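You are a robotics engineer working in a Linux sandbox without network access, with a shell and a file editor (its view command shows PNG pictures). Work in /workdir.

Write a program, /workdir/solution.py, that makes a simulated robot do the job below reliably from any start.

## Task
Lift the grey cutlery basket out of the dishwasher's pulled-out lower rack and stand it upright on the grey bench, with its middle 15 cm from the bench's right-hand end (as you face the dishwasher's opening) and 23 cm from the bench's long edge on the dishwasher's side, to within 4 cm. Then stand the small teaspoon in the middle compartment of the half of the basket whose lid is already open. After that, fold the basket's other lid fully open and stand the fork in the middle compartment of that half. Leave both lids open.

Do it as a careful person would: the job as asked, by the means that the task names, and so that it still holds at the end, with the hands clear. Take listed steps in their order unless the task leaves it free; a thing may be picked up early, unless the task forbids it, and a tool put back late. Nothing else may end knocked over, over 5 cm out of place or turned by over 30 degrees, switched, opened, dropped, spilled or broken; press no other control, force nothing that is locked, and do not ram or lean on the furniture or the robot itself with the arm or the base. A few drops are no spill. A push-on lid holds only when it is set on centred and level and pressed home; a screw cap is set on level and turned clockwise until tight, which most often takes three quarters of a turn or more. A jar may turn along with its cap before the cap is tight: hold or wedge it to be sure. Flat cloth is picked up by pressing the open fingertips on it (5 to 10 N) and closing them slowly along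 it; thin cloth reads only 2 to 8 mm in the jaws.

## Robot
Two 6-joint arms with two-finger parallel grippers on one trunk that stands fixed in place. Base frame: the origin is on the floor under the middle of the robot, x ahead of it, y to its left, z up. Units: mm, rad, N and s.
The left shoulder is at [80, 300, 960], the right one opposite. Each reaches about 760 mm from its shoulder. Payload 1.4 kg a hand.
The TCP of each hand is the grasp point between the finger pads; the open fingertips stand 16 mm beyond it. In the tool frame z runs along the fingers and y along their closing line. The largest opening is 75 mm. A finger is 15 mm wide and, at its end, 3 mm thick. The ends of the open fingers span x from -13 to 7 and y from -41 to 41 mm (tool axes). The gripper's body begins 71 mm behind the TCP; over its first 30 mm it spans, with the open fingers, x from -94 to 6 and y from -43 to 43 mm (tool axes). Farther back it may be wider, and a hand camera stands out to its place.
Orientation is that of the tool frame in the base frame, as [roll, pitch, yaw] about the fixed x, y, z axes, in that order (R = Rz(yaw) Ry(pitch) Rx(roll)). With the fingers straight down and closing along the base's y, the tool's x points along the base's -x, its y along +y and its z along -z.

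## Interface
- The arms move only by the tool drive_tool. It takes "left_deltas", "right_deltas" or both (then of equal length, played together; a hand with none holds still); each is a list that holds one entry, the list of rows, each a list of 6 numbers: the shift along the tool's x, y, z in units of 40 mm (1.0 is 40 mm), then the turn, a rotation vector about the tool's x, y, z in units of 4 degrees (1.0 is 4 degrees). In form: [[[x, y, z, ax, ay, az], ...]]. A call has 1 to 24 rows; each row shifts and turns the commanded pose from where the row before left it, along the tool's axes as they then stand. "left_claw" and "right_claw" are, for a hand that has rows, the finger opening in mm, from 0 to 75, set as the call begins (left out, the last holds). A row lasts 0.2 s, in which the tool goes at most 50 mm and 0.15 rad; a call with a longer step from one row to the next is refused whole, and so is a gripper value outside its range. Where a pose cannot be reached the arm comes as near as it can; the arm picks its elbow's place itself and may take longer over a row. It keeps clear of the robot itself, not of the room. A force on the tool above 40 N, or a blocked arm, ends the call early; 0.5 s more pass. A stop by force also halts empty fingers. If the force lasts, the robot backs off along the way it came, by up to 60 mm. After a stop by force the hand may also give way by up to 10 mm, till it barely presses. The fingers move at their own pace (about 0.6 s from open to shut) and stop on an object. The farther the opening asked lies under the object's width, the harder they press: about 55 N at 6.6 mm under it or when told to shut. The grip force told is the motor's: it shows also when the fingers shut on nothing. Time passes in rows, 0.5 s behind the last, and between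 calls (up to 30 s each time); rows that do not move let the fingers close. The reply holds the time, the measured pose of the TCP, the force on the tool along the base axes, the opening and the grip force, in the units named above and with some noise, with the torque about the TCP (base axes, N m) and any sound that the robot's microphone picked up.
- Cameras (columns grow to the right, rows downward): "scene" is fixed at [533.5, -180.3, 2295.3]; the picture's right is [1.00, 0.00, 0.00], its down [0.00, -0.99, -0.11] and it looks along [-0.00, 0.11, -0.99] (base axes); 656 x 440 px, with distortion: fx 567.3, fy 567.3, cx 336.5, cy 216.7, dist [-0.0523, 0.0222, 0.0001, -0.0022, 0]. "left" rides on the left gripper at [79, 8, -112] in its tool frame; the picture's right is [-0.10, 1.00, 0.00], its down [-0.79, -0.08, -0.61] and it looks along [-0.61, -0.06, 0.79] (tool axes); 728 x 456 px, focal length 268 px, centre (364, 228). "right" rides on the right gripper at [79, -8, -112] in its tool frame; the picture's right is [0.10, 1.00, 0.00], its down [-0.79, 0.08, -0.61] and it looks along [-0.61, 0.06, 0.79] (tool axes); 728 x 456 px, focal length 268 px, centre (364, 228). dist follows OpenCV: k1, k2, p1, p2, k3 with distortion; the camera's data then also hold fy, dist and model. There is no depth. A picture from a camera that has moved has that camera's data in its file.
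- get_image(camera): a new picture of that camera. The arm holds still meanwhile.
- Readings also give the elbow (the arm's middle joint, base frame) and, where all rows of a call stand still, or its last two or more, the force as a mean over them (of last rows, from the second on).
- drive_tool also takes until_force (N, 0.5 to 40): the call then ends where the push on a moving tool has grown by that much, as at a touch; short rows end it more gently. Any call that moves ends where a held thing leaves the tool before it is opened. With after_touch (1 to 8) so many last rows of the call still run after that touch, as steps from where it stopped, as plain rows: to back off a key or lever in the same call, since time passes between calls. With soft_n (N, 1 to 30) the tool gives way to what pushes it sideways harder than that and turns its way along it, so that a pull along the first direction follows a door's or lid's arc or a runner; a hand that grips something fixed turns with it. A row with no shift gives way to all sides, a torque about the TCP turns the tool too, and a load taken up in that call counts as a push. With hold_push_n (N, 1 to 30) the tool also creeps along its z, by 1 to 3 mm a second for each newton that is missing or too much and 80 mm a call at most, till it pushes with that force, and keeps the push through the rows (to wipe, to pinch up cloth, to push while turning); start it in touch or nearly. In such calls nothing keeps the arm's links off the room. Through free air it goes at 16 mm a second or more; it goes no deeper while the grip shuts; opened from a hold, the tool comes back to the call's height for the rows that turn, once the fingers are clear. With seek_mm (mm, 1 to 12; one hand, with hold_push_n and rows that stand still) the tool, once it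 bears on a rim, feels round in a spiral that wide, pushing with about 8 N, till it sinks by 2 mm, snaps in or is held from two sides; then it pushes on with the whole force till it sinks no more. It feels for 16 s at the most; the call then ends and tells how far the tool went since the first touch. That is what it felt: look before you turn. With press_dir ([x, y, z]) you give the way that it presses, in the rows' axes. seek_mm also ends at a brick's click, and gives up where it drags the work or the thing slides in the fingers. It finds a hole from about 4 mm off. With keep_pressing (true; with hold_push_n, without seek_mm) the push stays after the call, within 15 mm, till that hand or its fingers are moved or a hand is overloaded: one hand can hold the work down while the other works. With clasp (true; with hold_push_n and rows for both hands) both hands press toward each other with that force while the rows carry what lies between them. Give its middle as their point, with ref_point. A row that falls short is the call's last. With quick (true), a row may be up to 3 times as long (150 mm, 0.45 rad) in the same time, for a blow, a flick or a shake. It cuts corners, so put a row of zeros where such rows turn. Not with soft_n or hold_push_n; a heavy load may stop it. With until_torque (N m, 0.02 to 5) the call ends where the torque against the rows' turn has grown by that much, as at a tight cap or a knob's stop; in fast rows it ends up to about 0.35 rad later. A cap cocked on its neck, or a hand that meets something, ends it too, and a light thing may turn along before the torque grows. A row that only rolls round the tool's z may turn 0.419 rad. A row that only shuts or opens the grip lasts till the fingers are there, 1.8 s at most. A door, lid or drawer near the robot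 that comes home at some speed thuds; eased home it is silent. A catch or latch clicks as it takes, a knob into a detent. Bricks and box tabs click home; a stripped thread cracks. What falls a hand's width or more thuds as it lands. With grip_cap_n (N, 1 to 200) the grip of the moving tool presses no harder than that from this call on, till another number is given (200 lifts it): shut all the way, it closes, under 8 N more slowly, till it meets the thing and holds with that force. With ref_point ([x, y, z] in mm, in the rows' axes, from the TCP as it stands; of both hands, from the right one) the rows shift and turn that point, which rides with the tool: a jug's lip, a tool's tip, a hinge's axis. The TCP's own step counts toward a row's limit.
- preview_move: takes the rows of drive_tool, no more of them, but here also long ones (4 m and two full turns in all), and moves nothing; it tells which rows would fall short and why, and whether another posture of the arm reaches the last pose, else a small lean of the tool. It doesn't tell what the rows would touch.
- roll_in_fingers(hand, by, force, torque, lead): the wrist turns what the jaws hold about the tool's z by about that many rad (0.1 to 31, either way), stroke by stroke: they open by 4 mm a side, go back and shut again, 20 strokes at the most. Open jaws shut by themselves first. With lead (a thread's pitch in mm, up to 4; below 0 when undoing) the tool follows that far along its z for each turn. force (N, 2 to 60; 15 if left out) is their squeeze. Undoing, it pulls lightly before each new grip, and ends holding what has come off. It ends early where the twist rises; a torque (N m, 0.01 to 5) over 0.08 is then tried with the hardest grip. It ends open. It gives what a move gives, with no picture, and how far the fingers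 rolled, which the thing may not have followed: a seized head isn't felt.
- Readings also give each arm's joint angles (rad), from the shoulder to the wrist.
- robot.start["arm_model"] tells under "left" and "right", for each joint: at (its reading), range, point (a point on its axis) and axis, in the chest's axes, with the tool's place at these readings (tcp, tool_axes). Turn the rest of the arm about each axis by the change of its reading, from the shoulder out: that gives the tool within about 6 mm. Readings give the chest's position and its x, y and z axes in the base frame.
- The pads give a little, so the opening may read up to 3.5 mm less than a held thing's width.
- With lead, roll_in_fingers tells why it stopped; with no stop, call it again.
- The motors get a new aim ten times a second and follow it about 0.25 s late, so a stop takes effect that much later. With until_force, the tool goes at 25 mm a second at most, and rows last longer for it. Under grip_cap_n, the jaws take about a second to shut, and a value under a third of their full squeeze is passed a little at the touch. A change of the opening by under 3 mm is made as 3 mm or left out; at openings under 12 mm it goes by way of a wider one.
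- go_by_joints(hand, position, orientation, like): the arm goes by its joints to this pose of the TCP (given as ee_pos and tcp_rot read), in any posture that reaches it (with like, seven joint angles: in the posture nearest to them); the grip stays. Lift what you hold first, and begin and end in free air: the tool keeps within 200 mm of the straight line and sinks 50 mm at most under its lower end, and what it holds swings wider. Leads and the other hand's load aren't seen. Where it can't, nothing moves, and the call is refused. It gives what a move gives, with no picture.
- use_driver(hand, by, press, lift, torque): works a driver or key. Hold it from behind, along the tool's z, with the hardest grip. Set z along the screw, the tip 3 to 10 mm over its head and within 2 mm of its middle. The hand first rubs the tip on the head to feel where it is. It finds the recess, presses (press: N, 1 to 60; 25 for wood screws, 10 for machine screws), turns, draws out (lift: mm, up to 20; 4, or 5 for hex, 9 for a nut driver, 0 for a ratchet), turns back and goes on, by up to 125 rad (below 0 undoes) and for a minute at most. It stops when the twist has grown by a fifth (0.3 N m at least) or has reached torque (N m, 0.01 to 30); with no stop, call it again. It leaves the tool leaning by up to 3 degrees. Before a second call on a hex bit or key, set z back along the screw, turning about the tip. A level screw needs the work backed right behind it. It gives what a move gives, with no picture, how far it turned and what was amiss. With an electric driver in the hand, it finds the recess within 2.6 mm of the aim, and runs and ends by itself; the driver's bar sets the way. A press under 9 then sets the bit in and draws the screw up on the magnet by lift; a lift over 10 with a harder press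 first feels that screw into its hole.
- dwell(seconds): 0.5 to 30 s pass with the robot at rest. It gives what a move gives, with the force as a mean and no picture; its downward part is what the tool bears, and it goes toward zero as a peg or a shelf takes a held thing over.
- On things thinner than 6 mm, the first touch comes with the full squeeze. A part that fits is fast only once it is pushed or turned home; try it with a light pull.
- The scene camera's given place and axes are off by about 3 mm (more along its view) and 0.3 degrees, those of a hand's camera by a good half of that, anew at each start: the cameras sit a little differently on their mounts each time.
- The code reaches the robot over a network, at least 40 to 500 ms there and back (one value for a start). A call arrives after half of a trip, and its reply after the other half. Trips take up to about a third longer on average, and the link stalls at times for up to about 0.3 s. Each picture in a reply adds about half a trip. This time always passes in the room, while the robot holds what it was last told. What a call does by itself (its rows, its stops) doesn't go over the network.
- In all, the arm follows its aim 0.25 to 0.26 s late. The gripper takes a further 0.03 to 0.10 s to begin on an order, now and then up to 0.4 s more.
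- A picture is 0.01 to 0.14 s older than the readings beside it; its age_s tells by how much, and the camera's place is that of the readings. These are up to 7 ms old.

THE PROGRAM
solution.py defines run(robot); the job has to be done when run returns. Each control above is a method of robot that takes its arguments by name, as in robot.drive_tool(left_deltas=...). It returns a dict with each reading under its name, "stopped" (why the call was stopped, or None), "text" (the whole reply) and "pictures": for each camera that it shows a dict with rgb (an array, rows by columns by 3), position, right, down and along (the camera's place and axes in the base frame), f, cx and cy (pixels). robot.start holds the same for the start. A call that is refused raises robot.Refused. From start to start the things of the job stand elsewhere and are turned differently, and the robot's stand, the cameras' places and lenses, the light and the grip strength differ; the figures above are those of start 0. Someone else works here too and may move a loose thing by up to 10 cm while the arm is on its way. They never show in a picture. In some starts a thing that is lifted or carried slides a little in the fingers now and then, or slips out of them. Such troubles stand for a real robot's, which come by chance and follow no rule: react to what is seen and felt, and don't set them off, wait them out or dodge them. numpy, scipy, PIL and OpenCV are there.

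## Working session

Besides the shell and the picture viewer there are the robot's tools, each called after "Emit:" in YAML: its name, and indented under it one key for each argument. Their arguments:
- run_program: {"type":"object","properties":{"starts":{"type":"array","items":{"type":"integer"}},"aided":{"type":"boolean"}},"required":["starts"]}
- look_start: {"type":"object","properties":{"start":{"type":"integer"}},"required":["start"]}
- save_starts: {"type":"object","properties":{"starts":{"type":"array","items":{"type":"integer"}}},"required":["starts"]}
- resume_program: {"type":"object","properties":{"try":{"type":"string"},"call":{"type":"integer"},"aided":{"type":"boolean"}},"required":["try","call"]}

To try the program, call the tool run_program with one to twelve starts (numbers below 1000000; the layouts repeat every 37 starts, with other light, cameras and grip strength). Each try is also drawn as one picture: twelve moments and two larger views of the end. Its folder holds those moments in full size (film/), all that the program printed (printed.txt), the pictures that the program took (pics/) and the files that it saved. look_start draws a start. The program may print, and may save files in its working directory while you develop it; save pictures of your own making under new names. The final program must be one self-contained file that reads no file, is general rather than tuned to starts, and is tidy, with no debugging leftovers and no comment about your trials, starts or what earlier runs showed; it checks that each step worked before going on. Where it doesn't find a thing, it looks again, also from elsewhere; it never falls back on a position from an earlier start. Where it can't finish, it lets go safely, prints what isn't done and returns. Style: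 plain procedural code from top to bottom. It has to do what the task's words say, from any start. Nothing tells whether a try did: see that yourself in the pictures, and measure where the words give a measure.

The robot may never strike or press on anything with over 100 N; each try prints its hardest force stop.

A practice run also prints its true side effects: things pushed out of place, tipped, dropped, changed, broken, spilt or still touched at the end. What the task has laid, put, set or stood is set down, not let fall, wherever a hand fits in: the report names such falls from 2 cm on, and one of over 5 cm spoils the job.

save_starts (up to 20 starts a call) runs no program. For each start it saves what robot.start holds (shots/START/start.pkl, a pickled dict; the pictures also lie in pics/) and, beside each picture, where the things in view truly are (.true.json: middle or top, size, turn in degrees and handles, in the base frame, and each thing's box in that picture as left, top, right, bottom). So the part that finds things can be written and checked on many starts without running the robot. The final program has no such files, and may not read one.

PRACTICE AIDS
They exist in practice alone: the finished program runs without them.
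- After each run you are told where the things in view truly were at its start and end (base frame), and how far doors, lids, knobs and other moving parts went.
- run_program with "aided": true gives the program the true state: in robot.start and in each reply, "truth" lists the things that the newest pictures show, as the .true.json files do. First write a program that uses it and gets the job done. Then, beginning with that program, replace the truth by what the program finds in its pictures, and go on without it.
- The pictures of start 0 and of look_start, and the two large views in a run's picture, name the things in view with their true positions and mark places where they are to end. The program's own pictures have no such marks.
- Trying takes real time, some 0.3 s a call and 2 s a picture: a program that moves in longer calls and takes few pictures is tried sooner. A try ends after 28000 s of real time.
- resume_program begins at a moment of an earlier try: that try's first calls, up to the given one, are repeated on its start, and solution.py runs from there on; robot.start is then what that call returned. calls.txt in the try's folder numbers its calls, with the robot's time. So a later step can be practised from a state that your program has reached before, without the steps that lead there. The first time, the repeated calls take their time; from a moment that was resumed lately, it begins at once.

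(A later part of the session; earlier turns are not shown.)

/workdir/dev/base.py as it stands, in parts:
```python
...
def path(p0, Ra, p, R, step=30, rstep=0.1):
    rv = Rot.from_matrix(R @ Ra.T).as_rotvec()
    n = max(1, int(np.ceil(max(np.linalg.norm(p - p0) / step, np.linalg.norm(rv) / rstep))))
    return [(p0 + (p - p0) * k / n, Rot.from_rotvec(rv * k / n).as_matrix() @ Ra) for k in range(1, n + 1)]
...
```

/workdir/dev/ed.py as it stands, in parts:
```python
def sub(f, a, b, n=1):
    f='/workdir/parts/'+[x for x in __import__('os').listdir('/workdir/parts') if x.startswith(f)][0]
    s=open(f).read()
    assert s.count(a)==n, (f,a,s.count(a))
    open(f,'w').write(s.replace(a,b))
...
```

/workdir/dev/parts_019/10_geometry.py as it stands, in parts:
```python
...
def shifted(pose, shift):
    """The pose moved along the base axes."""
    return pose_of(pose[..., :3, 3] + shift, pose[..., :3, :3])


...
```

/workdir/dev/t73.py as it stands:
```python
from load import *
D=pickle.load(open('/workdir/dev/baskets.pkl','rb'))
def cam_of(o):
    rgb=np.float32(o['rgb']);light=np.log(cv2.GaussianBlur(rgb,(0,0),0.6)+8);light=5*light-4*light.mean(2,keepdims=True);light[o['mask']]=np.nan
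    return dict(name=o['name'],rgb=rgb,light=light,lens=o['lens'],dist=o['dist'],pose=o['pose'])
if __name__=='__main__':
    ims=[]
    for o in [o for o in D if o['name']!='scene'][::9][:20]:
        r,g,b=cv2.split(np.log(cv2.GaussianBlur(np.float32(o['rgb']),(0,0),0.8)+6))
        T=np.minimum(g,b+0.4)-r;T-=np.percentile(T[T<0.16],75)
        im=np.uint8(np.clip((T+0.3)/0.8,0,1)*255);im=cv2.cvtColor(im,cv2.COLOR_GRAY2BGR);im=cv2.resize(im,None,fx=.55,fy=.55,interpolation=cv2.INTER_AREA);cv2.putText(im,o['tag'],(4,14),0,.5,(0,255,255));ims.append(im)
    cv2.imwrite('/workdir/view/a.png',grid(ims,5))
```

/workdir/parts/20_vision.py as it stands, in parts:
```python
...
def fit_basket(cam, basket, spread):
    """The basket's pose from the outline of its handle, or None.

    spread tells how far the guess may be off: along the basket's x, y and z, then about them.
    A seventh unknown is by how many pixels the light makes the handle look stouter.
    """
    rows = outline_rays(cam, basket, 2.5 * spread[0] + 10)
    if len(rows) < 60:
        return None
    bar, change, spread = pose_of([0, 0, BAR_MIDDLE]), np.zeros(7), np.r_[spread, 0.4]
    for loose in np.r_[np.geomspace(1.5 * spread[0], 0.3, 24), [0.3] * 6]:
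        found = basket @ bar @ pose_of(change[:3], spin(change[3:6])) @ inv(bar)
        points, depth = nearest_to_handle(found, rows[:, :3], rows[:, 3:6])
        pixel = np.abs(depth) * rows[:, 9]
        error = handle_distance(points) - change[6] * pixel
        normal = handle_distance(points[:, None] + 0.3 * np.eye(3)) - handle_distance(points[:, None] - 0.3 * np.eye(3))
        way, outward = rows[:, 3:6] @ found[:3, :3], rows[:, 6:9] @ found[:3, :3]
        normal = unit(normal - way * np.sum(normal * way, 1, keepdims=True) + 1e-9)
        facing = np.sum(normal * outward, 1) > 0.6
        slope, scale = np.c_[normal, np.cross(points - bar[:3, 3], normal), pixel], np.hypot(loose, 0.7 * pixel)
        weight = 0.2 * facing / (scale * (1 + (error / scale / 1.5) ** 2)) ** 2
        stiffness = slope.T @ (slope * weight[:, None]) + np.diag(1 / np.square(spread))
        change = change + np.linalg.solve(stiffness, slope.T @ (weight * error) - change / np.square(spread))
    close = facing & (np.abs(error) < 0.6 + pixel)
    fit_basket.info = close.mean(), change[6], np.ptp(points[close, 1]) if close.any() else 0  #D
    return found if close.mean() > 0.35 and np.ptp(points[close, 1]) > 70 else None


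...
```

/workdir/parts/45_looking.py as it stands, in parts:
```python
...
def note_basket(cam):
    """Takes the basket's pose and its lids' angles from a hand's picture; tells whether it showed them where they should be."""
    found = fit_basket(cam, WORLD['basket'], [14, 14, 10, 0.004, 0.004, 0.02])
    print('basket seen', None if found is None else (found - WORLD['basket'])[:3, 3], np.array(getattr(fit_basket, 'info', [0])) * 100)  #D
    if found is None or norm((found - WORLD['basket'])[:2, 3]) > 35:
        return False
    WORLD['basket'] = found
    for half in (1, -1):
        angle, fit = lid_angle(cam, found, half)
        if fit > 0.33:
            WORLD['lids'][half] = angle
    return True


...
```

```bash
cd /workdir; cat runs/020_start53/printed.txt | cut -c1-220
```

```text
find teaspoon [464.1 280.1 710. ] {'teaspoon': array([459.9, 273.5])}
find fork [464.2 280.1 710. ] {'teaspoon': array([459.4, 270.5])}
find fork [406.3  73.6 710. ] {'fork': array([401.5,  58.3]), 'teaspoon': array([461.2, 270. ])}
basket off by [ 363.8 -184.2  127.1]
stand [383.2 -85.1 710. ] -104.80000000000001 worth 21.467075668470198 21.467075668470198 7
room for teaspoon 36.0 36.0
room for fork 36.0 7.395111083984375
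early relay fork 36.0 left [474.7 147.1 710. ] -149.9 [-0.4  0.  -0.9] 0.0
fork seen [396.3  55.1 710.5] -169.3450551532263
fork tracked [394.2  55.3 711.4] -169.0626180450971 0.14253142863817278
33 touch l t 72.9 p [438.9  66.  724.9] err [-0.7  1.9  7.3] [0.2 0.4 0. ] F [-3.5, 2.0, 7.8] open 49.8
sits [-48.1   1.1  13.3] [-46.3   0.   16.1] 9.0
in hand 0.4 [ 3.6 -0.8 -0.5] [ 0.5  0.  -1.4]
carry right [-57.   0.   0.] 1.0 3.0 [383.2 -85.1 710. ] -104.80000000000001 23.21435546875
basket seen [ 6.1 -6.9  1.7] [   50.2   -78.9 22295.6]
64 lifted r t 120.3 p [ 757.6 -292.3 1205.1] err [  9.3   0.2 -47. ] [-0.   7.2  0.1] F [-8.5, -0.8, -4.6] open 13.3
67 foot miss [ -6.1  -2.5 206.5] r t 133.4 p [ 386.6  -81.3 1129.6] err [  2.3  -0.2 -10.2] [-0.6  2.3 -0.2] F [4.4, -0.1, 0.9] open 13.3
held miss [-2.1  1.3  0. ] -0.7151393518042028
69 foot miss [ -5.4  -1.5 190.4] r t 134.9 p [ 388.5  -81.6 1113.6] err [  2.3   0.6 -10. ] [-0.6  2.1 -0.2] F [0.1, -1.1, 1.4] open 13.3
70 foot miss [ -5.9  -1.8 131.3] r t 136.6 p [ 388.   -82.  1054.4] err [ 1.8  0.2 -9. ] [-0.6  2.1 -0.2] F [0.5, 0.4, -0.9] open 13.3
held miss [0.1 1.  0. ] 0.29403433065011264
72 foot miss [-8.5 -3.1 75.2] r t 138.6 p [387.  -83.7 998.3] err [ 0.7 -0.4 -9.2] [-0.7  2.5 -0. ] F [-0.1, -1.0, 0.8] open 13.3
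73 foot miss [-8.3 -2.5 30.4] r t 139.9 p [386.5 -83.5 953.5] err [ 0.3 -0.2 -9.1] [-0.6  2.3 -0. ] F [-1.2, 0.1, 0.6] open 13.3
82 touch r t 148.3 p [386.1 -83.5 928.8] err [-0.2 -0.2  2.2] [ 0.3 -0.2  0.7] F [-2.9, -0.7, 3.7] open 13.3
83 righted r t 149.6 p [385.6 -92.1 927.6] err [2.2 2.1 4.9] [ 0.4 -0.4  1. ] F [0.2, 2.3, 3.6] open 13.3
85 let go r t 153.1 p [385.1 -91.  928.1] err [-0.5  1.1  0.5] [ 0.2 -0.1  0.1] F [-0.1, 0.0, 0.0] open 36.3
basket off by [-0.7 13.7  0.1]
basket off by [-1.  13.6  0.1]
basket seen [-5.3 -8.5 -0.4] [   69.2   -15.3 22547.8]
lids [ 1.8 88. ]
basket off by [-0.9 13.7  0.1]
teaspoon options 11l56/-48 10l64/-48 [-10.8   0.6]
relay teaspoon 36.0 left [399.5 252.  710. ] -84.90000000000002 [ 0.  0. -1.] 0.0
teaspoon seen [458.2 266.3 709. ] 59.80963461021263
teaspoon tracked [460.  271.2 707.6] 59.86215022285693 0.44057172401081535
112 touch l t 207.2 p [435.8 226.9 720.5] err [ 1.4 -0.2  6.8] [-0.3  0.  -0. ] F [-6.4, 0.0, 5.7] open 49.8
sits [-50.4  -1.   12.8] [-51.   0.  16.] 7.8
in hand 0.0 [ 0. -0.  0.] [ 0.  0. -0.]
basket off by [-0.7 13.7  0.1]
teaspoon options 11l56/-48 10l64/-48 [30. 30.]
teaspoon seen [393.7 261.5 712.1] -83.25858725077187
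teaspoon tracked [393.1 261.5 709.6] -82.22970668434489 0.21482402536940734
149 touch l t 258.7 p [388.1 314.9 718.8] err [ 2.4 -0.6  8.3] [-0.6  0.1  0.5] F [-3.3, -1.3, 5.7] open 49.8
sits [-53.4   1.9   9.6] [-54.5   0.   18.9] 7.8
in hand 0.67 [ 1.5 -1.5 -0. ] [-0.1 -0.  -0.7]
basket seen [ -4.  -12.8   5. ] [   73.5   -21.2 22596.7]
in hand 0.39 [0.3 0.7 0.3] [ 0.4 -0.  -1. ]
basket seen [ 2.9  3.2 -2.2] [   66.    -34.9 22511.5]
standing 12.831596374511719 [-52.5  -4.9 140.9]
basket seen [-2.2 -3.6  3.8] [   53.9   -48.6 22467.1]
163 foot [-55.1  -0.7 139.6] l t 284.4 p [387.5 -49.5 982.3] err [-1.1  0.1 -0.1] [ 0.1  0.1 -0.3] F [1.4, -0.9, 2.2] open 7.8
166 foot [-54.6   0.5 104.6] l t 287.8 p [388.4 -50.3 947.3] err [-0.2 -0.7 -0.1] [ 0.  -0.1 -0.2] F [-1.3, 2.2, -2.3] open 7.8
167 foot [-53.7   1.4  66.4] l t 289.5 p [389.2 -51.4 909.1] err [ 0.7 -1.8  1.8] [-0.1 -0.2 -0.1] F [0.0, 0.1, 2.5] open 7.8
168 foot [-54.3   1.   30.6] l t 291.1 p [389.3 -51.2 873.3] err [ 0.8 -1.6  1. ] [ 0.  -0.1  0. ] F [1.1, 0.4, 2.3] open 7.8
178 touch [-50.3   7.2  -2.8] l t 300.3 p [392.6 -54.5 839.9] err [ 4.  -4.9  7.5] [-1.  -1.1 -0. ] F [1.5, -0.9, 3.5] open 7.7
basket off by [-0.7 13.9  0.1]
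basket seen [ 2.2  5.6 -2.9] [   74.9   -81.8 22389.9]
lids [ 1.  88.8]
lid plan 29.839075004990654 right [-54.7  12.6 -10.1]
190 swept r t 332.3 p [ 373.2 -113.1  910.7] err [-0.4 -0.3  0.3] [0.3 0.4 0.3] F [-1.1, -1.4, -0.9] open 0.0
basket off by [ 2.  23.1  0. ]
basket seen [ 1.9  3.7 -2.4] [   67.8  -117.6 22439.8]
lids [87.2 88.8]
basket off by [ 2.  23.2  0. ]
fork options 13r64/-72 13r56/-72 13r56/-56 13r64/-56 12r74/-56 10r56/-72u 10r48/-72u 10r56/-56u 10r48/-56u 9r64/-56u 9r74/-72 [-205.2 -205.2 -205.2 -205.2 -205.2 -205.2 -205.2 -205.2 -205.2 -205.2 -205.2]
relay fork 36.0 left [474.7 147.1 710. ] -89.90000000000002 [ 0.  0. -1.] 0.0
fork seen [473.2 148.4 706.6] -149.86586317863436
fork tracked [476.1 151.2 706.1] -149.82573111005246 0.31054607465782613
216 touch l t 388.9 p [524.2 176.2 730. ] err [ 2.3 -1.7  5.9] [-0.4 -0.8 -0.1] F [-1.9, -0.8, 1.0] open 50.0
Setback: the left hand does not hold the fork: it is 0.0 mm open
   at call 217 t 390.6 ['stand_piece', 'pick_up', 'take_hold', 'check_grip']
find fork [484.1 160.5 710. ] {'fork': array([480. , 144.2])}
basket off by [ 2.1 23.1  0. ]
fork options 13r64/-72 13r56/-72 13r56/-56 13r64/-56 12r74/-56 10r56/-72u 10r48/-72u 10r56/-56u 10r48/-56u 9r64/-56u 9r74/-72 [-205.2 -205.2 -205.2 -205.2 -205.2 -205.2 -205.2 -205.2 -205.2 -205.2 -205.2]
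relay fork 36.0 left [474.7 147.1 710. ] -89.90000000000002 [ 0.  0. -1.] 0.0
fork seen [474.2 148.9 707.4] -149.9350185403172
fork tracked [474.4 150.9 706.5] -149.7241412759463 0.31161543395847585
239 touch l t 449.3 p [520.1 178.  718.8] err [-0.1  0.4  6.3] [ 0.  -0.2  0.2] F [-5.5, 0.9, 4.8] open 50.4
sits [-54.1  -0.7  12.7] [-53.   0.  16.] 9.2
in hand 0.43 [ 3.  -0.7  0. ] [ 0.3  0.1 -0.3]
basket off by [ 2.1 23.   0. ]
fork options 13r64/-72 13r56/-72 13r56/-56 13r64/-56 12r74/-56 10r56/-72u 10r48/-72u 10r56/-56u 10r48/-56u 9r64/-56u 9r74/-72 [-205.2 -205.2 -205.2 -205.2 -205.2 -205.2 -205.2 -205.2 -205.2 -205.2 -205.2]
relay fork 36.0 left [444.8 132.  710. ] -14.900000000000002 [-0.1  0.  -1. ] 0.0
fork seen [473.7 152.9 709.1] -88.75426260662995
fork tracked [476.6 151.7 707.3] -89.04940775015672 0.3956571528085278
281 touch l t 513.3 p [474.1 208.4 722. ] err [-1.5 -0.   7.5] [ 0.1  0.  -0. ] F [-5.4, 2.4, 3.8] open 49.8
sits [-56.1  -0.   14.6] [-56.7   0.   17.2] 9.7
in hand 0.0 [0. 0. 0.] [ 0.  0. -0.]
basket off by [ 2.1 23.2  0.1]
fork options 13r64/-72 13r56/-72 13r56/-56 13r64/-56 12r74/-56 10r56/-72u 10r48/-72u 10r56/-56u 10r48/-56u 9r64/-56u 9r74/-72 [  30.    30.    30.    30.     9.5   25.4   30.    14.3   30.  -205.2   22. ]
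fork seen [463.5 146.1 715.8] -14.167428617362948
fork tracked [460.3 147.3 716. ] -15.378328946697533 0.23758923284833622
Setback: the right arm cannot follow the line
   at call 325 t 574.8 ['stand_piece', 'pick_up', 'sink_to_touch', 'glide']
find fork [457.5 144.7 710. ] {'fork': array([449.2, 133.7])}
basket off by [ 1.9 23.2  0. ]
fork options 13r64/-72 13r56/-72 13r56/-56 13r64/-56 12r74/-56 10r56/-72u 10r48/-72u 10r56/-56u 10r48/-56u 9r64/-56u 9r74/-72 [  30.    30.    30.    30.    -7.5   14.3   30.    -0.4   30.  -205.2    9.9]
fork seen [464.4 143.3 715.5] -14.102452806008955
Setback: the fork cannot be taken that way
   at call 336 t 610.1 ['stand_piece', 'pick_up']
basket off by [ 2.3 23.1  0.1]
fork options 13r64/-72 13r56/-72 13r56/-56 13r64/-56 12r74/-56 10r56/-72u 10r48/-72u 10r56/-56u 10r48/-56u 9r64/-56u 9r74/-72 [ -22.    17.3   11.9 -205.2 -205.2 -205.2  -17.  -205.2 -205.2 -205.2 -205.2]
fork seen [463.5 142.6 714.8] -14.039461569949246
fork tracked [461.  145.9 715.3] -15.423764718940578 0.2302127998829476
Setback: the right arm cannot follow the line
   at call 355 t 644.6 ['stand_piece', 'pick_up', 'sink_to_touch', 'glide']
find fork [457.6 145.1 710. ] {'fork': array([447.8, 133.2])}
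basket off by [ 2.1 23.3  0.1]
fork options 13r64/-72 13r56/-72 13r56/-56 13r64/-56 12r74/-56 10r56/-72u 10r48/-72u 10r56/-56u 10r48/-56u 9r64/-56u 9r74/-72 [  30.    30.    30.    30.     1.6   20.6   30.     7.6   30.  -205.2   16.5]
fork seen [457.3 141.4 720.4] -14.80796229427155
fork tracked [460.4 146.7 720.3] -14.709459971967908 0.18072926759778607
388 touch r t 705.7 p [401.7 166.2 736.7] err [ 1.7  3.7 19.6] [-0.4 -2.1  0.3] F [-1.0, -1.1, 2.6] open 49.7
sits [-61.7   4.3  16.2] [-62.5   0.   18.9] 9.9
in hand 0.43 [ 4.3 -0.6 -0.1] [ 0.6  0.1 -0.6]
basket seen [ 1.8  1.7 -8.7] [   70.7  -197.9 22285.4]
in hand 0.41 [-15.5   0.4   0.1] [ 0.3 -0.1 -1.4]
basket seen [ 0.6 -2.6  1.7] [   59.2  -180.3 22330.9]
standing 13.331939697265625 [ 57.4   1.1 157.1]
basket seen [-0.7 -1.1  1. ] [   62.8  -182.9 22430.2]
404 foot [ 47.2   0.3 134.6] r t 730.9 p [ 377.1 -137.1  987.3] err [0.2 0.2 0.9] [-0.2 -0.2 -0. ] F [0.2, 0.1, 0.7] open 9.8
405 foot [46.7  0.6 98.8] r t 732.5 p [ 377.2 -136.7  951.6] err [0.3 0.6 0.2] [-0.2 -0.3  0.1] F [2.5, -0.7, 2.6] open 9.8
406 foot [47.1  1.4 59.2] r t 734.3 p [ 377.6 -137.4  911.9] err [ 0.6 -0.1  0.5] [-0.3 -0.3  0.1] F [-0.7, -0.4, 2.1] open 9.8
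407 foot [47.4  1.6 24.5] r t 735.8 p [ 377.7 -137.5  877.3] err [ 0.7 -0.2  0.9] [-0.3 -0.2 -0. ] F [0.1, -0.4, 1.6] open 9.8
413 touch [24.4  6.9 22.4] r t 741.3 p [ 383.1 -127.4  873.8] err [ 6.1  9.9 21.4] [ 3.8 -2.5  1.9] F [-1.1, 0.7, 7.6] open 9.9
basket off by [ 2.2 23.4  0.1]
basket seen [  2.7   6.7 -11.7] [   85.4   -87.6 22390.5]
lids [82.8 88.8]
basket off by [ 2.  23.3  0.1]
basket seen [-6.9 -5.9 -3.4] [   76.2    32.3 22527.8]
lids [82.8 90.2]
basket off by [ 2.1 23.3  0. ]
Done.
```

```bash
cd /workdir; export OMP_NUM_THREADS=1 OPENBLAS_NUM_THREADS=1; cat dev/v8.py; python3 dev/v8.py 20:54/112,162,215,271; cat dev/load.py
```

```text
from load import *
# v8.py RUN/call,.. : zoom on the handle: teal outlines (yellow), prior (blue), fit (red)
ims=[];sc=2
for a in sys.argv[1:]:
    run,calls=a.split('/');st,L=log(run)
    for n in map(int,calls.split(',')):
        k=n-1;c=logged_cam(L,k);im=bgr(c['rgb'],sc,0.7);B=L[k]['world']['basket']
        F=fit_basket(c,B,[14,14,10,0.004,0.004,0.02])
        for o in teal_patches(c):
            for p in o[::2]: cv2.circle(im,tuple(np.int32((p+.5)*sc).tolist()),0,(0,255,255))
        draw_basket(im,c,B,sc,(255,0,0))
        if F is not None: draw_basket(im,c,F,sc)
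        uv=project(c,apply(B,[[0,0,190]]))[0]*sc;x=int(np.clip(uv[0]-480,0,im.shape[1]-960));y=int(np.clip(uv[1]-200,0,im.shape[0]-360))
        im=np.ascontiguousarray(im[y:y+360,x:x+960]);cv2.putText(im,'%s %d %s'%(run,n,None if F is None else (inv(B)@F)[:3,3]),(4,14),0,.5,(0,255,255));ims.append(im)
cv2.imwrite('/workdir/view/a.png',grid(ims,2))
"""Loads the parts into one namespace, for offline tests."""
import glob,pickle,json,sys,time
for f in sorted(glob.glob('/workdir/parts/[0-9]*.py')): exec(compile(open(f).read(),f,'exec'))
np.set_printoptions(precision=1,suppress=True,linewidth=170)
def shot(s):
    st=pickle.load(open(f'/workdir/shots/{s}/start.pkl','rb'));t={}
    for c in ('left','right','scene'): t.update({x['name']:x for x in json.load(open(f'/workdir/shots/{s}/pics/000_{c}.true.json'))['things']})
    return st,t
def grid(ims,cols):
    H=max(i.shape[0] for i in ims);W=max(i.shape[1] for i in ims)
    M=np.zeros((H*((len(ims)+cols-1)//cols),W*cols,3),np.uint8)
    for k,i in enumerate(ims): M[k//cols*H:k//cols*H+i.shape[0],k%cols*W:k%cols*W+i.shape[1]]=i
    return M
def bgr(rgb,sc=1,gamma=1):
    im=np.uint8(255*(np.clip(np.nan_to_num(rgb),0,255)/255)**gamma)[:,:,::-1]
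    return np.ascontiguousarray(cv2.resize(im,None,fx=sc,fy=sc,interpolation=cv2.INTER_CUBIC if sc>1 else cv2.INTER_AREA))
def draw(img,c,P,col=(0,0,255),sc=1):
    P=np.asarray(P,float);Q=np.concatenate([np.linspace(a,b,12) for a,b in zip(P,P[1:])]) if len(P)>1 else P
    ok=apply(inv(c['pose']),Q)[:,2]>5
    uv=(project(c,Q[ok])+.5)*sc-.5
    if len(uv)>1: cv2.polylines(img,[np.int32(np.clip(uv,-1e4,1e4)*16)],False,col,1,cv2.LINE_AA,4)
    elif len(uv): cv2.circle(img,tuple(np.int32(uv[0]*16).tolist()),32,col,-1,cv2.LINE_AA,4)
def ticks(im,x0,y0,res,step=20):
    im=np.ascontiguousarray(im)
    for x in range(int(np.ceil(x0/step)*step),int(x0+im.shape[1]*res),step):
        cv2.putText(im,str(x),(int((x-x0)/res),10),0,.35,(0,255,255))
        for y in range(int(np.ceil(y0/step)*step),int(y0+im.shape[0]*res),step):
            cv2.drawMarker(im,(int((x-x0)/res),int((y-y0)/res)),(0,0,255),cv2.MARKER_CROSS,5);cv2.putText(im,str(y),(0,int((y-y0)/res)),0,.35,(0,255,255))
    return im
def wrapd(a): return (a+180)%360-180
def log(run):
    a,_,b=str(run).partition(':')
    return pickle.load(open(glob.glob(f'/workdir/runs/{int(a):03d}_*{"start"+b if b else ""}/log.pkl')[0],'rb'))
def shots_of(run):
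    st,L=log(run);out=[]
    for e in L:
        if e['call']=='get_image':
            n=e['args']['camera'];c=camera_of(e['reply'],n);c.update(name=n,e=e)
            if n!='scene': NOW.update(e['now']);c['q']=read_joints(n);c['read']=read_pose(n)
            out.append(c)
    return out
def truth(r): return {t['name']:t for t in r.get('truth',[])}
def dots(im,c,P,col=(0,0,255),sc=1):
    for uv in project(c,P): cv2.circle(im,tuple(np.int32(np.clip(((uv+.5)*sc-.5)*16,-3e4,3e4)).tolist()),12,col,-1,cv2.LINE_AA,4)
def draw_basket(im,c,B,sc=1,col=(0,0,255)):
    y=np.linspace(-112.2,112.2,15);z=BAR_MIDDLE+5.7-BAR_BOW*(y/POST)**2
    for x in(-10.2,10.2): draw(im,c,apply(B,np.vstack([[x,-112.2,131],np.c_[0*y+x,y,z],[x,112.2,131]])),col,sc)
    draw(im,c,apply(B,[[81,-112,127],[81,112,127],[-81,112,127],[-81,-112,127],[81,-112,127]]),(0,255,0),sc)
class Replay:
    """Feeds logged pictures to look()."""
    def __init__(s): s.e=None
    def get_image(s,camera): return s.e['reply']
def replay_looks(run):
    st,L=log(run);R=Replay();NOW.update(st);WORLD.update(robot=R,lying={},standing={})
    c=camera_of(st,'scene');WORLD['washer'],WORLD['basket']=find_dishwasher(c);WORLD['bench']=find_bench(c,WORLD['washer']);WORLD['lids']={1:0,-1:LID_OPEN}
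    for h in SIDE: ARM[h]=dict(offset=np.zeros(6),claw=75,load=NO_LOAD,sightings=[],mount=inv(read_pose(h))@camera_of(st,h)['pose'])
    for e in L:
        if e['call']=='get_image' and e['args']['camera']!='scene':
            R.e=e;NOW.update(e['now']);h=e['args']['camera'];c=look(h);c.update(name=h,e=e);yield c
def logged_cam(L,k):
    """The picture of call k as look() gave it (pose with the offsets of the following call)."""
    e=L[k];h=e['args']['camera'];c=camera_of(e['reply'],h);nx=L[min(k+1,len(L)-1)];c.update(e=e,world=nx['world'],arm=nx['arm'])
    if h=='scene': c['pose']=nx['world'].get('scene camera',c['pose']);return c
    m=nx['arm'][h]['mount'];read=c['pose']@inv(m);hide_hand(c,read,e['now'][h+'_opening']);c['q']=joints_for(h,read)
    c['tool']=tool_at(h,c['q']+nx['arm'][h]['offset']);c['pose']=c['tool']@m;return c
def all_cams(run):
    st,L=log(run);return [logged_cam(L,k) for k,e in enumerate(L) if e['call']=='get_image']
def limits(hand,P,boxes,claw,load=NO_LOAD,n=4):
    q=joints_to_reach(hand,P)[None];c,r=arm_balls(hand,q+ARM[hand]['offset'],claw,load);nh=len(hand_balls(claw));out=[]
    G=np.array([box_distance((boxes[0][k:k+1],boxes[1][k:k+1]),c)[0]-r for k in range(len(boxes[0]))])
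    for k in np.argsort(G.min(1))[:n]:
        b=G[k].argmin();nm='hand%s'%hand_balls(claw)[b].round() if b<nh else 'load' if b<nh+len(load) else 'limb%d'%(b-nh-len(load))
        out.append('%.0f %s~box%s'%(G[k,b],nm,(2*boxes[1][k]).round()))
    return ' | '.join(out)+' joints %.0f'%(joint_room(q)[0]/DEG)
def state(L,k):
    e=L[k];WORLD.clear();WORLD.update(e['world']);ARM.update(e['arm']);NOW.update(e['now'])
```

View /workdir/view/a.png

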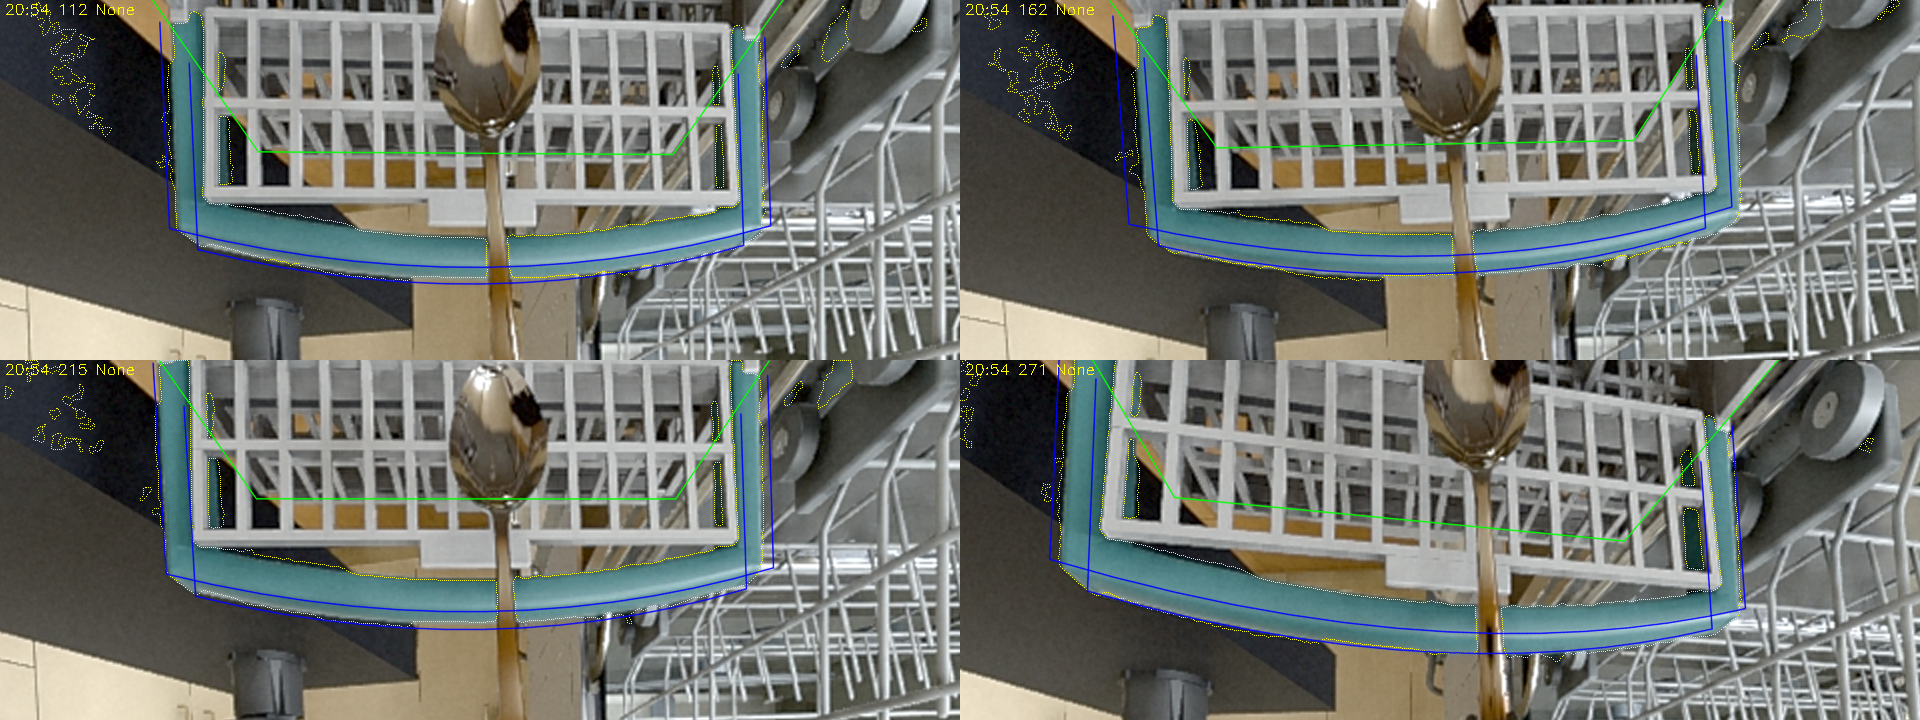

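```bash
cd /workdir; cat dev/t72.py; cat dev/t80.py; cat dev/ed.py; ls runs | tail -30
```

```text
from load import *
import os
# dataset of hand pictures of the basket with the true basket and the hand-frame error where a piece is held
out=[]
for d in sorted(glob.glob('/workdir/runs/0[1-9][0-9]_start*')):
    r=int(d.split('/')[-1][:3]);s=d.split('start')[-1]
    if r<15 or not os.path.exists(d+'/log.pkl'): continue
    st,L=log(f'{r}:{s}');g0={};tb=None
    for k,e in enumerate(L):
        for h in SIDE:
            if e['arm'][h].get('holds') in CUTLERY: g0.setdefault(h,e['arm'][h]['grip'])
            else: g0.pop(h,None)
        if e['call']!='get_image': continue
        h=e['args']['camera'];T=truth(e['reply']);b=T.get('cutlery basket')
        if not b or 'basket' not in e['world']: continue
        w=e['where']
        if h!='scene' and not ({'measure_basket','take_basket','put_in_basket','slide_basket'}&set(w)): continue
        c=logged_cam(L,k);state(L,k)
        if h!='scene' and 'measure_basket' not in w and not handle_in_view(h,c['tool'][None])[0]: continue
        TB=upright([b['centre'][0],b['centre'][1],b['foot_top_z'][0]],b['yaw']*DEG);err=None
        if h in g0 and e['arm'][h]['holds'] in T:
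            nm=e['arm'][h]['holds'];t=T[nm];P=c['tool']@inv(g0[h]);piv=apply(g0[h],FINGERTIP)
            d_=t['tilt']*DEG-np.arccos(P[2,2])
            if abs(d_)<12*DEG and P[2,0]<-0.7:
                P=P@pose_of(piv,turn(1,d_))@pose_of(-piv);err=np.array(t['centre'])-apply(P,[0,0,11 if nm=='fork' else 7])
        out.append(dict(tag=f"{r}:{s}/{e['n']}",name=h,rgb=np.uint8(c['rgb']),mask=np.isnan(c['light'][...,0]),lens=c['lens'],dist=c['dist'],pose=c['pose'],prior=e['world']['basket'],true=TB,tilt=b['tilt'],err=err,where=w[-3:],holds=e['arm'].get(h,{}).get('holds'),axis=P[:3,0] if err is not None else None))
pickle.dump(out,open('/workdir/dev/baskets.pkl','wb'));print(len(out),sum(o['name']!='scene' for o in out),sum(o['err'] is not None for o in out))
from t74 import *
f=lambda c,p: load.fit_basket(c,p,[14,14,10,0.004,0.004,0.02])
a=ev(f,False,False);load.teal_patches=make(6,.12,.3,.4);b=ev(f,False,False)
H=[o for o in D if o['name']!='scene']
for o,x,y in zip(H,a,b):
    if not np.abs(x-y).max()<3: print(o['tag'],o['where'][0],x,y)
def sub(f, a, b, n=1):
    f='/workdir/parts/'+[x for x in __import__('os').listdir('/workdir/parts') if x.startswith(f)][0]
    s=open(f).read()
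    assert s.count(a)==n, (f,a,s.count(a))
    open(f,'w').write(s.replace(a,b))
def func(f, name, new):
    """Replaces a whole top-level function."""
    import re
    f='/workdir/parts/'+[x for x in __import__('os').listdir('/workdir/parts') if x.startswith(f)][0]
    s=open(f).read()
    m=re.search(r'^def %s\(.*?(?=\n\n\n|\Z)'%name,s,re.S|re.M);assert m,name
    t=s[:m.start()]+new.strip('\n')+s[m.end():] if new.strip() else s[:m.start()]+s[m.end():].lstrip('\n')
    open(f,'w').write(t.rstrip('\n')+'\n')
010_start21
011_start21
012_start1
012_start14
012_start17
012_start26
012_start3
012_start8
013_start21
014_start21
014_start5
015_start21
015_start5
016_start0
016_start12
016_start21
016_start5
017_start0
017_start12
017_start5
018_start0
018_start13
018_start8
019_start13
019_start21
019_start30
020_start53
020_start54
020_start58
020_start62
```

```bash
cd /workdir; export OMP_NUM_THREADS=1 OPENBLAS_NUM_THREADS=1; time python3 dev/t72.py; cat dev/t74.py
```

```text
565 185 75
from t73 import *
import load
old=load.teal_patches
def make(c0,lo,frac,bl,k=5):
  def teal_patches(cam):
    red, green, blue = cv2.split(np.log(cv2.GaussianBlur(cam['rgb'], (0, 0), 0.7) + c0))
    teal = np.minimum(green, blue + bl) - red
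    teal = (teal - np.percentile(teal[teal < 0.16], 75)) * (blue < green + 0.34)
    level = np.maximum(lo, frac * cv2.dilate(teal, np.ones((k, k))))
    fine = np.uint8(cv2.resize(teal - level, None, fx=2, fy=2) > 0)
    outlines = cv2.findContours(fine, cv2.RETR_EXTERNAL, cv2.CHAIN_APPROX_NONE)[0]
    return [outline[:, 0] / 2 - 0.25 for outline in outlines if cv2.contourArea(outline) > 60]
  return teal_patches
def ev(fit,verbose=False,only=True):
    rows=[]
    for o in D:
        if o['name']=='scene' or (only and o['err'] is None): continue
        c=cam_of(o);T=o['true'];ref=shifted(T,-o['err']) if o['err'] is not None else T
        F=fit(c,o['prior']);R=T[:3,:3]*[np.sign(apply(inv(T),c['pose'][:3,3])[0]),1,1]
        m=np.full(3,np.nan) if F is None else (apply(F,[0,0,190])-apply(ref,[0,0,190]))@R
        rows.append(m)
        if verbose: print(o['tag'],o['name'][0],o['holds'],m,'prior',(o['prior']-ref)[:3,3]@R,np.array(getattr(load.fit_basket,'info',0))*100)
    rows=np.array(rows);print('fail',np.isnan(rows[:,0]).sum(),'mean',np.nanmean(rows,0),'sd',np.nanstd(rows,0),'max',np.nanmax(np.abs(rows),0));return rows
if __name__=='__main__':
    f=lambda c,p: load.fit_basket(c,p,[14,14,10,0.004,0.004,0.02])
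    ev(f,True)
    for a in ((6,.12,.4,.4),(4,.1,.4,.6),(4,.07,.4,.6),(4,.07,.3,.6),(2,.07,.4,1)):
        load.teal_patches=make(*a);print(a);ev(f)
real	0m13.211s
user	0m9.922s
sys	0m3.044s
```

```bash
cd /workdir; export OMP_NUM_THREADS=1 OPENBLAS_NUM_THREADS=1; cat dev/t73.py; python3 - <<'P'
import sys;sys.path.insert(0,'dev')
from ed import *
sub('20',"""    fit_basket.info = close.mean(), change[6], np.ptp(points[close, 1]) if close.any() else 0  #D
    return found if close.mean() > 0.35 and np.ptp(points[close, 1]) > 70 else None""",
"""    covered = len(np.unique(points[close, 1] // 10))
    fit_basket.info = close.mean(), change[6], covered, found  #D
    return found if close.mean() > 0.2 and covered > 8 else None""")
sub('45',"np.array(getattr(fit_basket, 'info', [0])) * 100)","np.array(getattr(fit_basket, 'info', [0])[:3]) * [100, 100, 1])")
P
cat > dev/t81.py <<'P'
from t73 import *
import load
rng=np.random.default_rng(0);good=[];bad=[]
for o in D:
    if o['name']=='scene': continue
    c=cam_of(o);T=o['true']
    load.fit_basket.info=(0,0,0,None)
    F=load.fit_basket(c,o['prior'],[14,14,10,0.004,0.004,0.02]);i=load.fit_basket.info
    if i[3] is None: print(o['tag'],'no rows');continue
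    good.append((i[0]*100,i[2],norm((i[3]-T)[:3,3])));ref=i[3]
    if i[0]<.45 or i[2]<16 or good[-1][2]>25: print(o['tag'],o['where'],np.array(good[-1]))
    a=rng.uniform(0,6.3);P=shifted(o['prior'],rng.uniform(30,100)*np.array([np.cos(a),np.sin(a),0]))
    load.fit_basket.info=(0,0,0,None)
    F=load.fit_basket(c,P,[14,14,10,0.004,0.004,0.02]);i=load.fit_basket.info
    if i[3] is not None: bad.append((i[0]*100,i[2],norm((i[3]-ref)[:3,3]),norm((i[3]-P)[:2,3])))
bad=np.array(bad);print('wrong fits that would not count as moved');print(bad[(bad[:,2]>10)&(bad[:,3]<35)]);print(len(bad),(bad[:,2]<10).sum())
P
time python3 dev/t81.py
```

```text
from load import *
D=pickle.load(open('/workdir/dev/baskets.pkl','rb'))
def cam_of(o):
    rgb=np.float32(o['rgb']);light=np.log(cv2.GaussianBlur(rgb,(0,0),0.6)+8);light=5*light-4*light.mean(2,keepdims=True);light[o['mask']]=np.nan
    return dict(name=o['name'],rgb=rgb,light=light,lens=o['lens'],dist=o['dist'],pose=o['pose'])
if __name__=='__main__':
    ims=[]
    for o in [o for o in D if o['name']!='scene'][::9][:20]:
        r,g,b=cv2.split(np.log(cv2.GaussianBlur(np.float32(o['rgb']),(0,0),0.8)+6))
        T=np.minimum(g,b+0.4)-r;T-=np.percentile(T[T<0.16],75)
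        im=np.uint8(np.clip((T+0.3)/0.8,0,1)*255);im=cv2.cvtColor(im,cv2.COLOR_GRAY2BGR);im=cv2.resize(im,None,fx=.55,fy=.55,interpolation=cv2.INTER_AREA);cv2.putText(im,o['tag'],(4,14),0,.5,(0,255,255));ims.append(im)
    cv2.imwrite('/workdir/view/a.png',grid(ims,5))
16:12/64 ['measure_basket', 'look_from', 'look'] [14.6  4.  65.8]
18:8/316 ['stand_piece', 'put_in_basket', 'look'] [40.1 24.   4.6]
20:54/112 ['poise_piece', 'sight_held_piece', 'look'] [29.3 24.  10.1]
20:54/162 ['poise_piece', 'sight_held_piece', 'look'] [30.5 24.  10.7]
20:54/215 ['poise_piece', 'sight_held_piece', 'look'] [30.5 24.  10.9]
20:54/264 ['measure_basket', 'look_from', 'look'] [35.9 24.   8.8]
20:54/266 ['poise_piece', 'sight_held_piece', 'look'] [35.3 24.   9. ]
20:54/271 ['put_in_basket', 'poise_piece', 'look'] [28.4 24.  10.4]
20:54/595 ['measure_basket', 'look_from', 'look'] [28.3 20.  45.5]
wrong fits that would not count as moved
[[ 41.9  23.   12.9  34.5]
 [  4.3   3.  105.5  11.9]
 [ 17.3  11.   90.   33.7]
 [ 42.9  23.   18.8  21.8]
 [ 47.1  19.   72.   31.4]
 [  9.9  10.   69.4  30.9]
 [  7.1   5.   96.3   7.7]
 [  7.7   3.   46.9  20.2]
 [ 46.2  23.   18.8  33.7]
 [ 22.6  16.   91.7  29.7]
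 [  3.8   2.   95.9  12. ]
 [ 54.2  23.   21.6  25.3]
 [ 20.6  17.   90.3   4.8]
 [  5.2   3.   82.7   8.9]
 [  5.6   3.   67.3  11.2]
 [ 14.5   8.   73.3  32.1]
 [ 45.7  23.   17.5  23. ]
 [ 19.2  11.  110.3  22.9]
 [ 19.   14.   78.8  14. ]
 [ 42.4  24.   21.2  31.6]
 [ 24.8  22.   32.6  25.3]
 [  0.    0.   69.1   0.1]
 [  4.    2.   84.1   6.3]]
185 94
real	0m35.709s
user	0m35.391s
sys	0m0.553s
```

```bash
cd /workdir; export OMP_NUM_THREADS=1 OPENBLAS_NUM_THREADS=1; python3 dev/v8.py 20:54/595 16:12/64; tail -22 runs/020_start54/printed.txt | cut -c1-200
```

```text
basket seen [3.7 8.4 0.5] [   77.8   -61.7 22443.8]
standing 8.17913818359375 [ 54.9  -7.2 171.7]
575 foot [ 54.4   5.1 132.8] r t 954.7 p [ 306.4  -91.3 1006.9] err [ 0.2 -0.7  0.6] [ 0.  -0.1  0. ] F [-1.6, 0.9, 2.4] open 9.7
576 foot [54.3  4.4 96.9] r t 956.2 p [305.8 -91.1 971. ] err [-0.4 -0.5 -0.3] [0.  0.  0.2] F [2.6, -1.8, 1.3] open 9.7
577 foot [54.3  6.4 57. ] r t 957.6 p [307.  -91.4 931. ] err [ 0.8 -0.8 -0.2] [ 0.  -0.2  0.2] F [-0.5, -0.3, 0.9] open 9.7
578 foot [54.3  7.  21.3] r t 959.0 p [306.9 -91.6 895.3] err [ 0.7 -1.  -0.9] [ 0.1 -0.4  0.1] F [-1.2, -1.0, 2.4] open 9.7
584 touch [48.   7.   3.7] r t 964.1 p [307.5 -89.7 877.7] err [1.3 0.9 5.4] [ 1.5 -0.7  0.6] F [0.2, -1.5, 4.5] open 9.7
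basket off by [-3.3 16.8  0.1]
basket seen [-3.8  3.4 10.6] [   77.1  -127.2 22351.5]
lids [91.8 82.8]
basket off by [-2.9 16.7  0.1]
basket seen None [   28.3  -141.6 22332.1]
Setback: the left hand does not see the basket where it was
   at call 596 t 986.1 ['check_the_end', 'open_lid', 'measure_basket', 'confirm_basket']
basket off by [-3.  16.6  0.1]
basket seen [-2.5  2.4  5.7] [   63.5  -108.8 22394.9]
lids [91.8 82.8]
basket off by [-3.3 16.5  0.1]
basket seen [11.  -0.5 -0.4] [   45.5    34.5 22378.5]
lids [91.8 91.8]
basket off by [-3.3 16.5  0.1]
Done.
```

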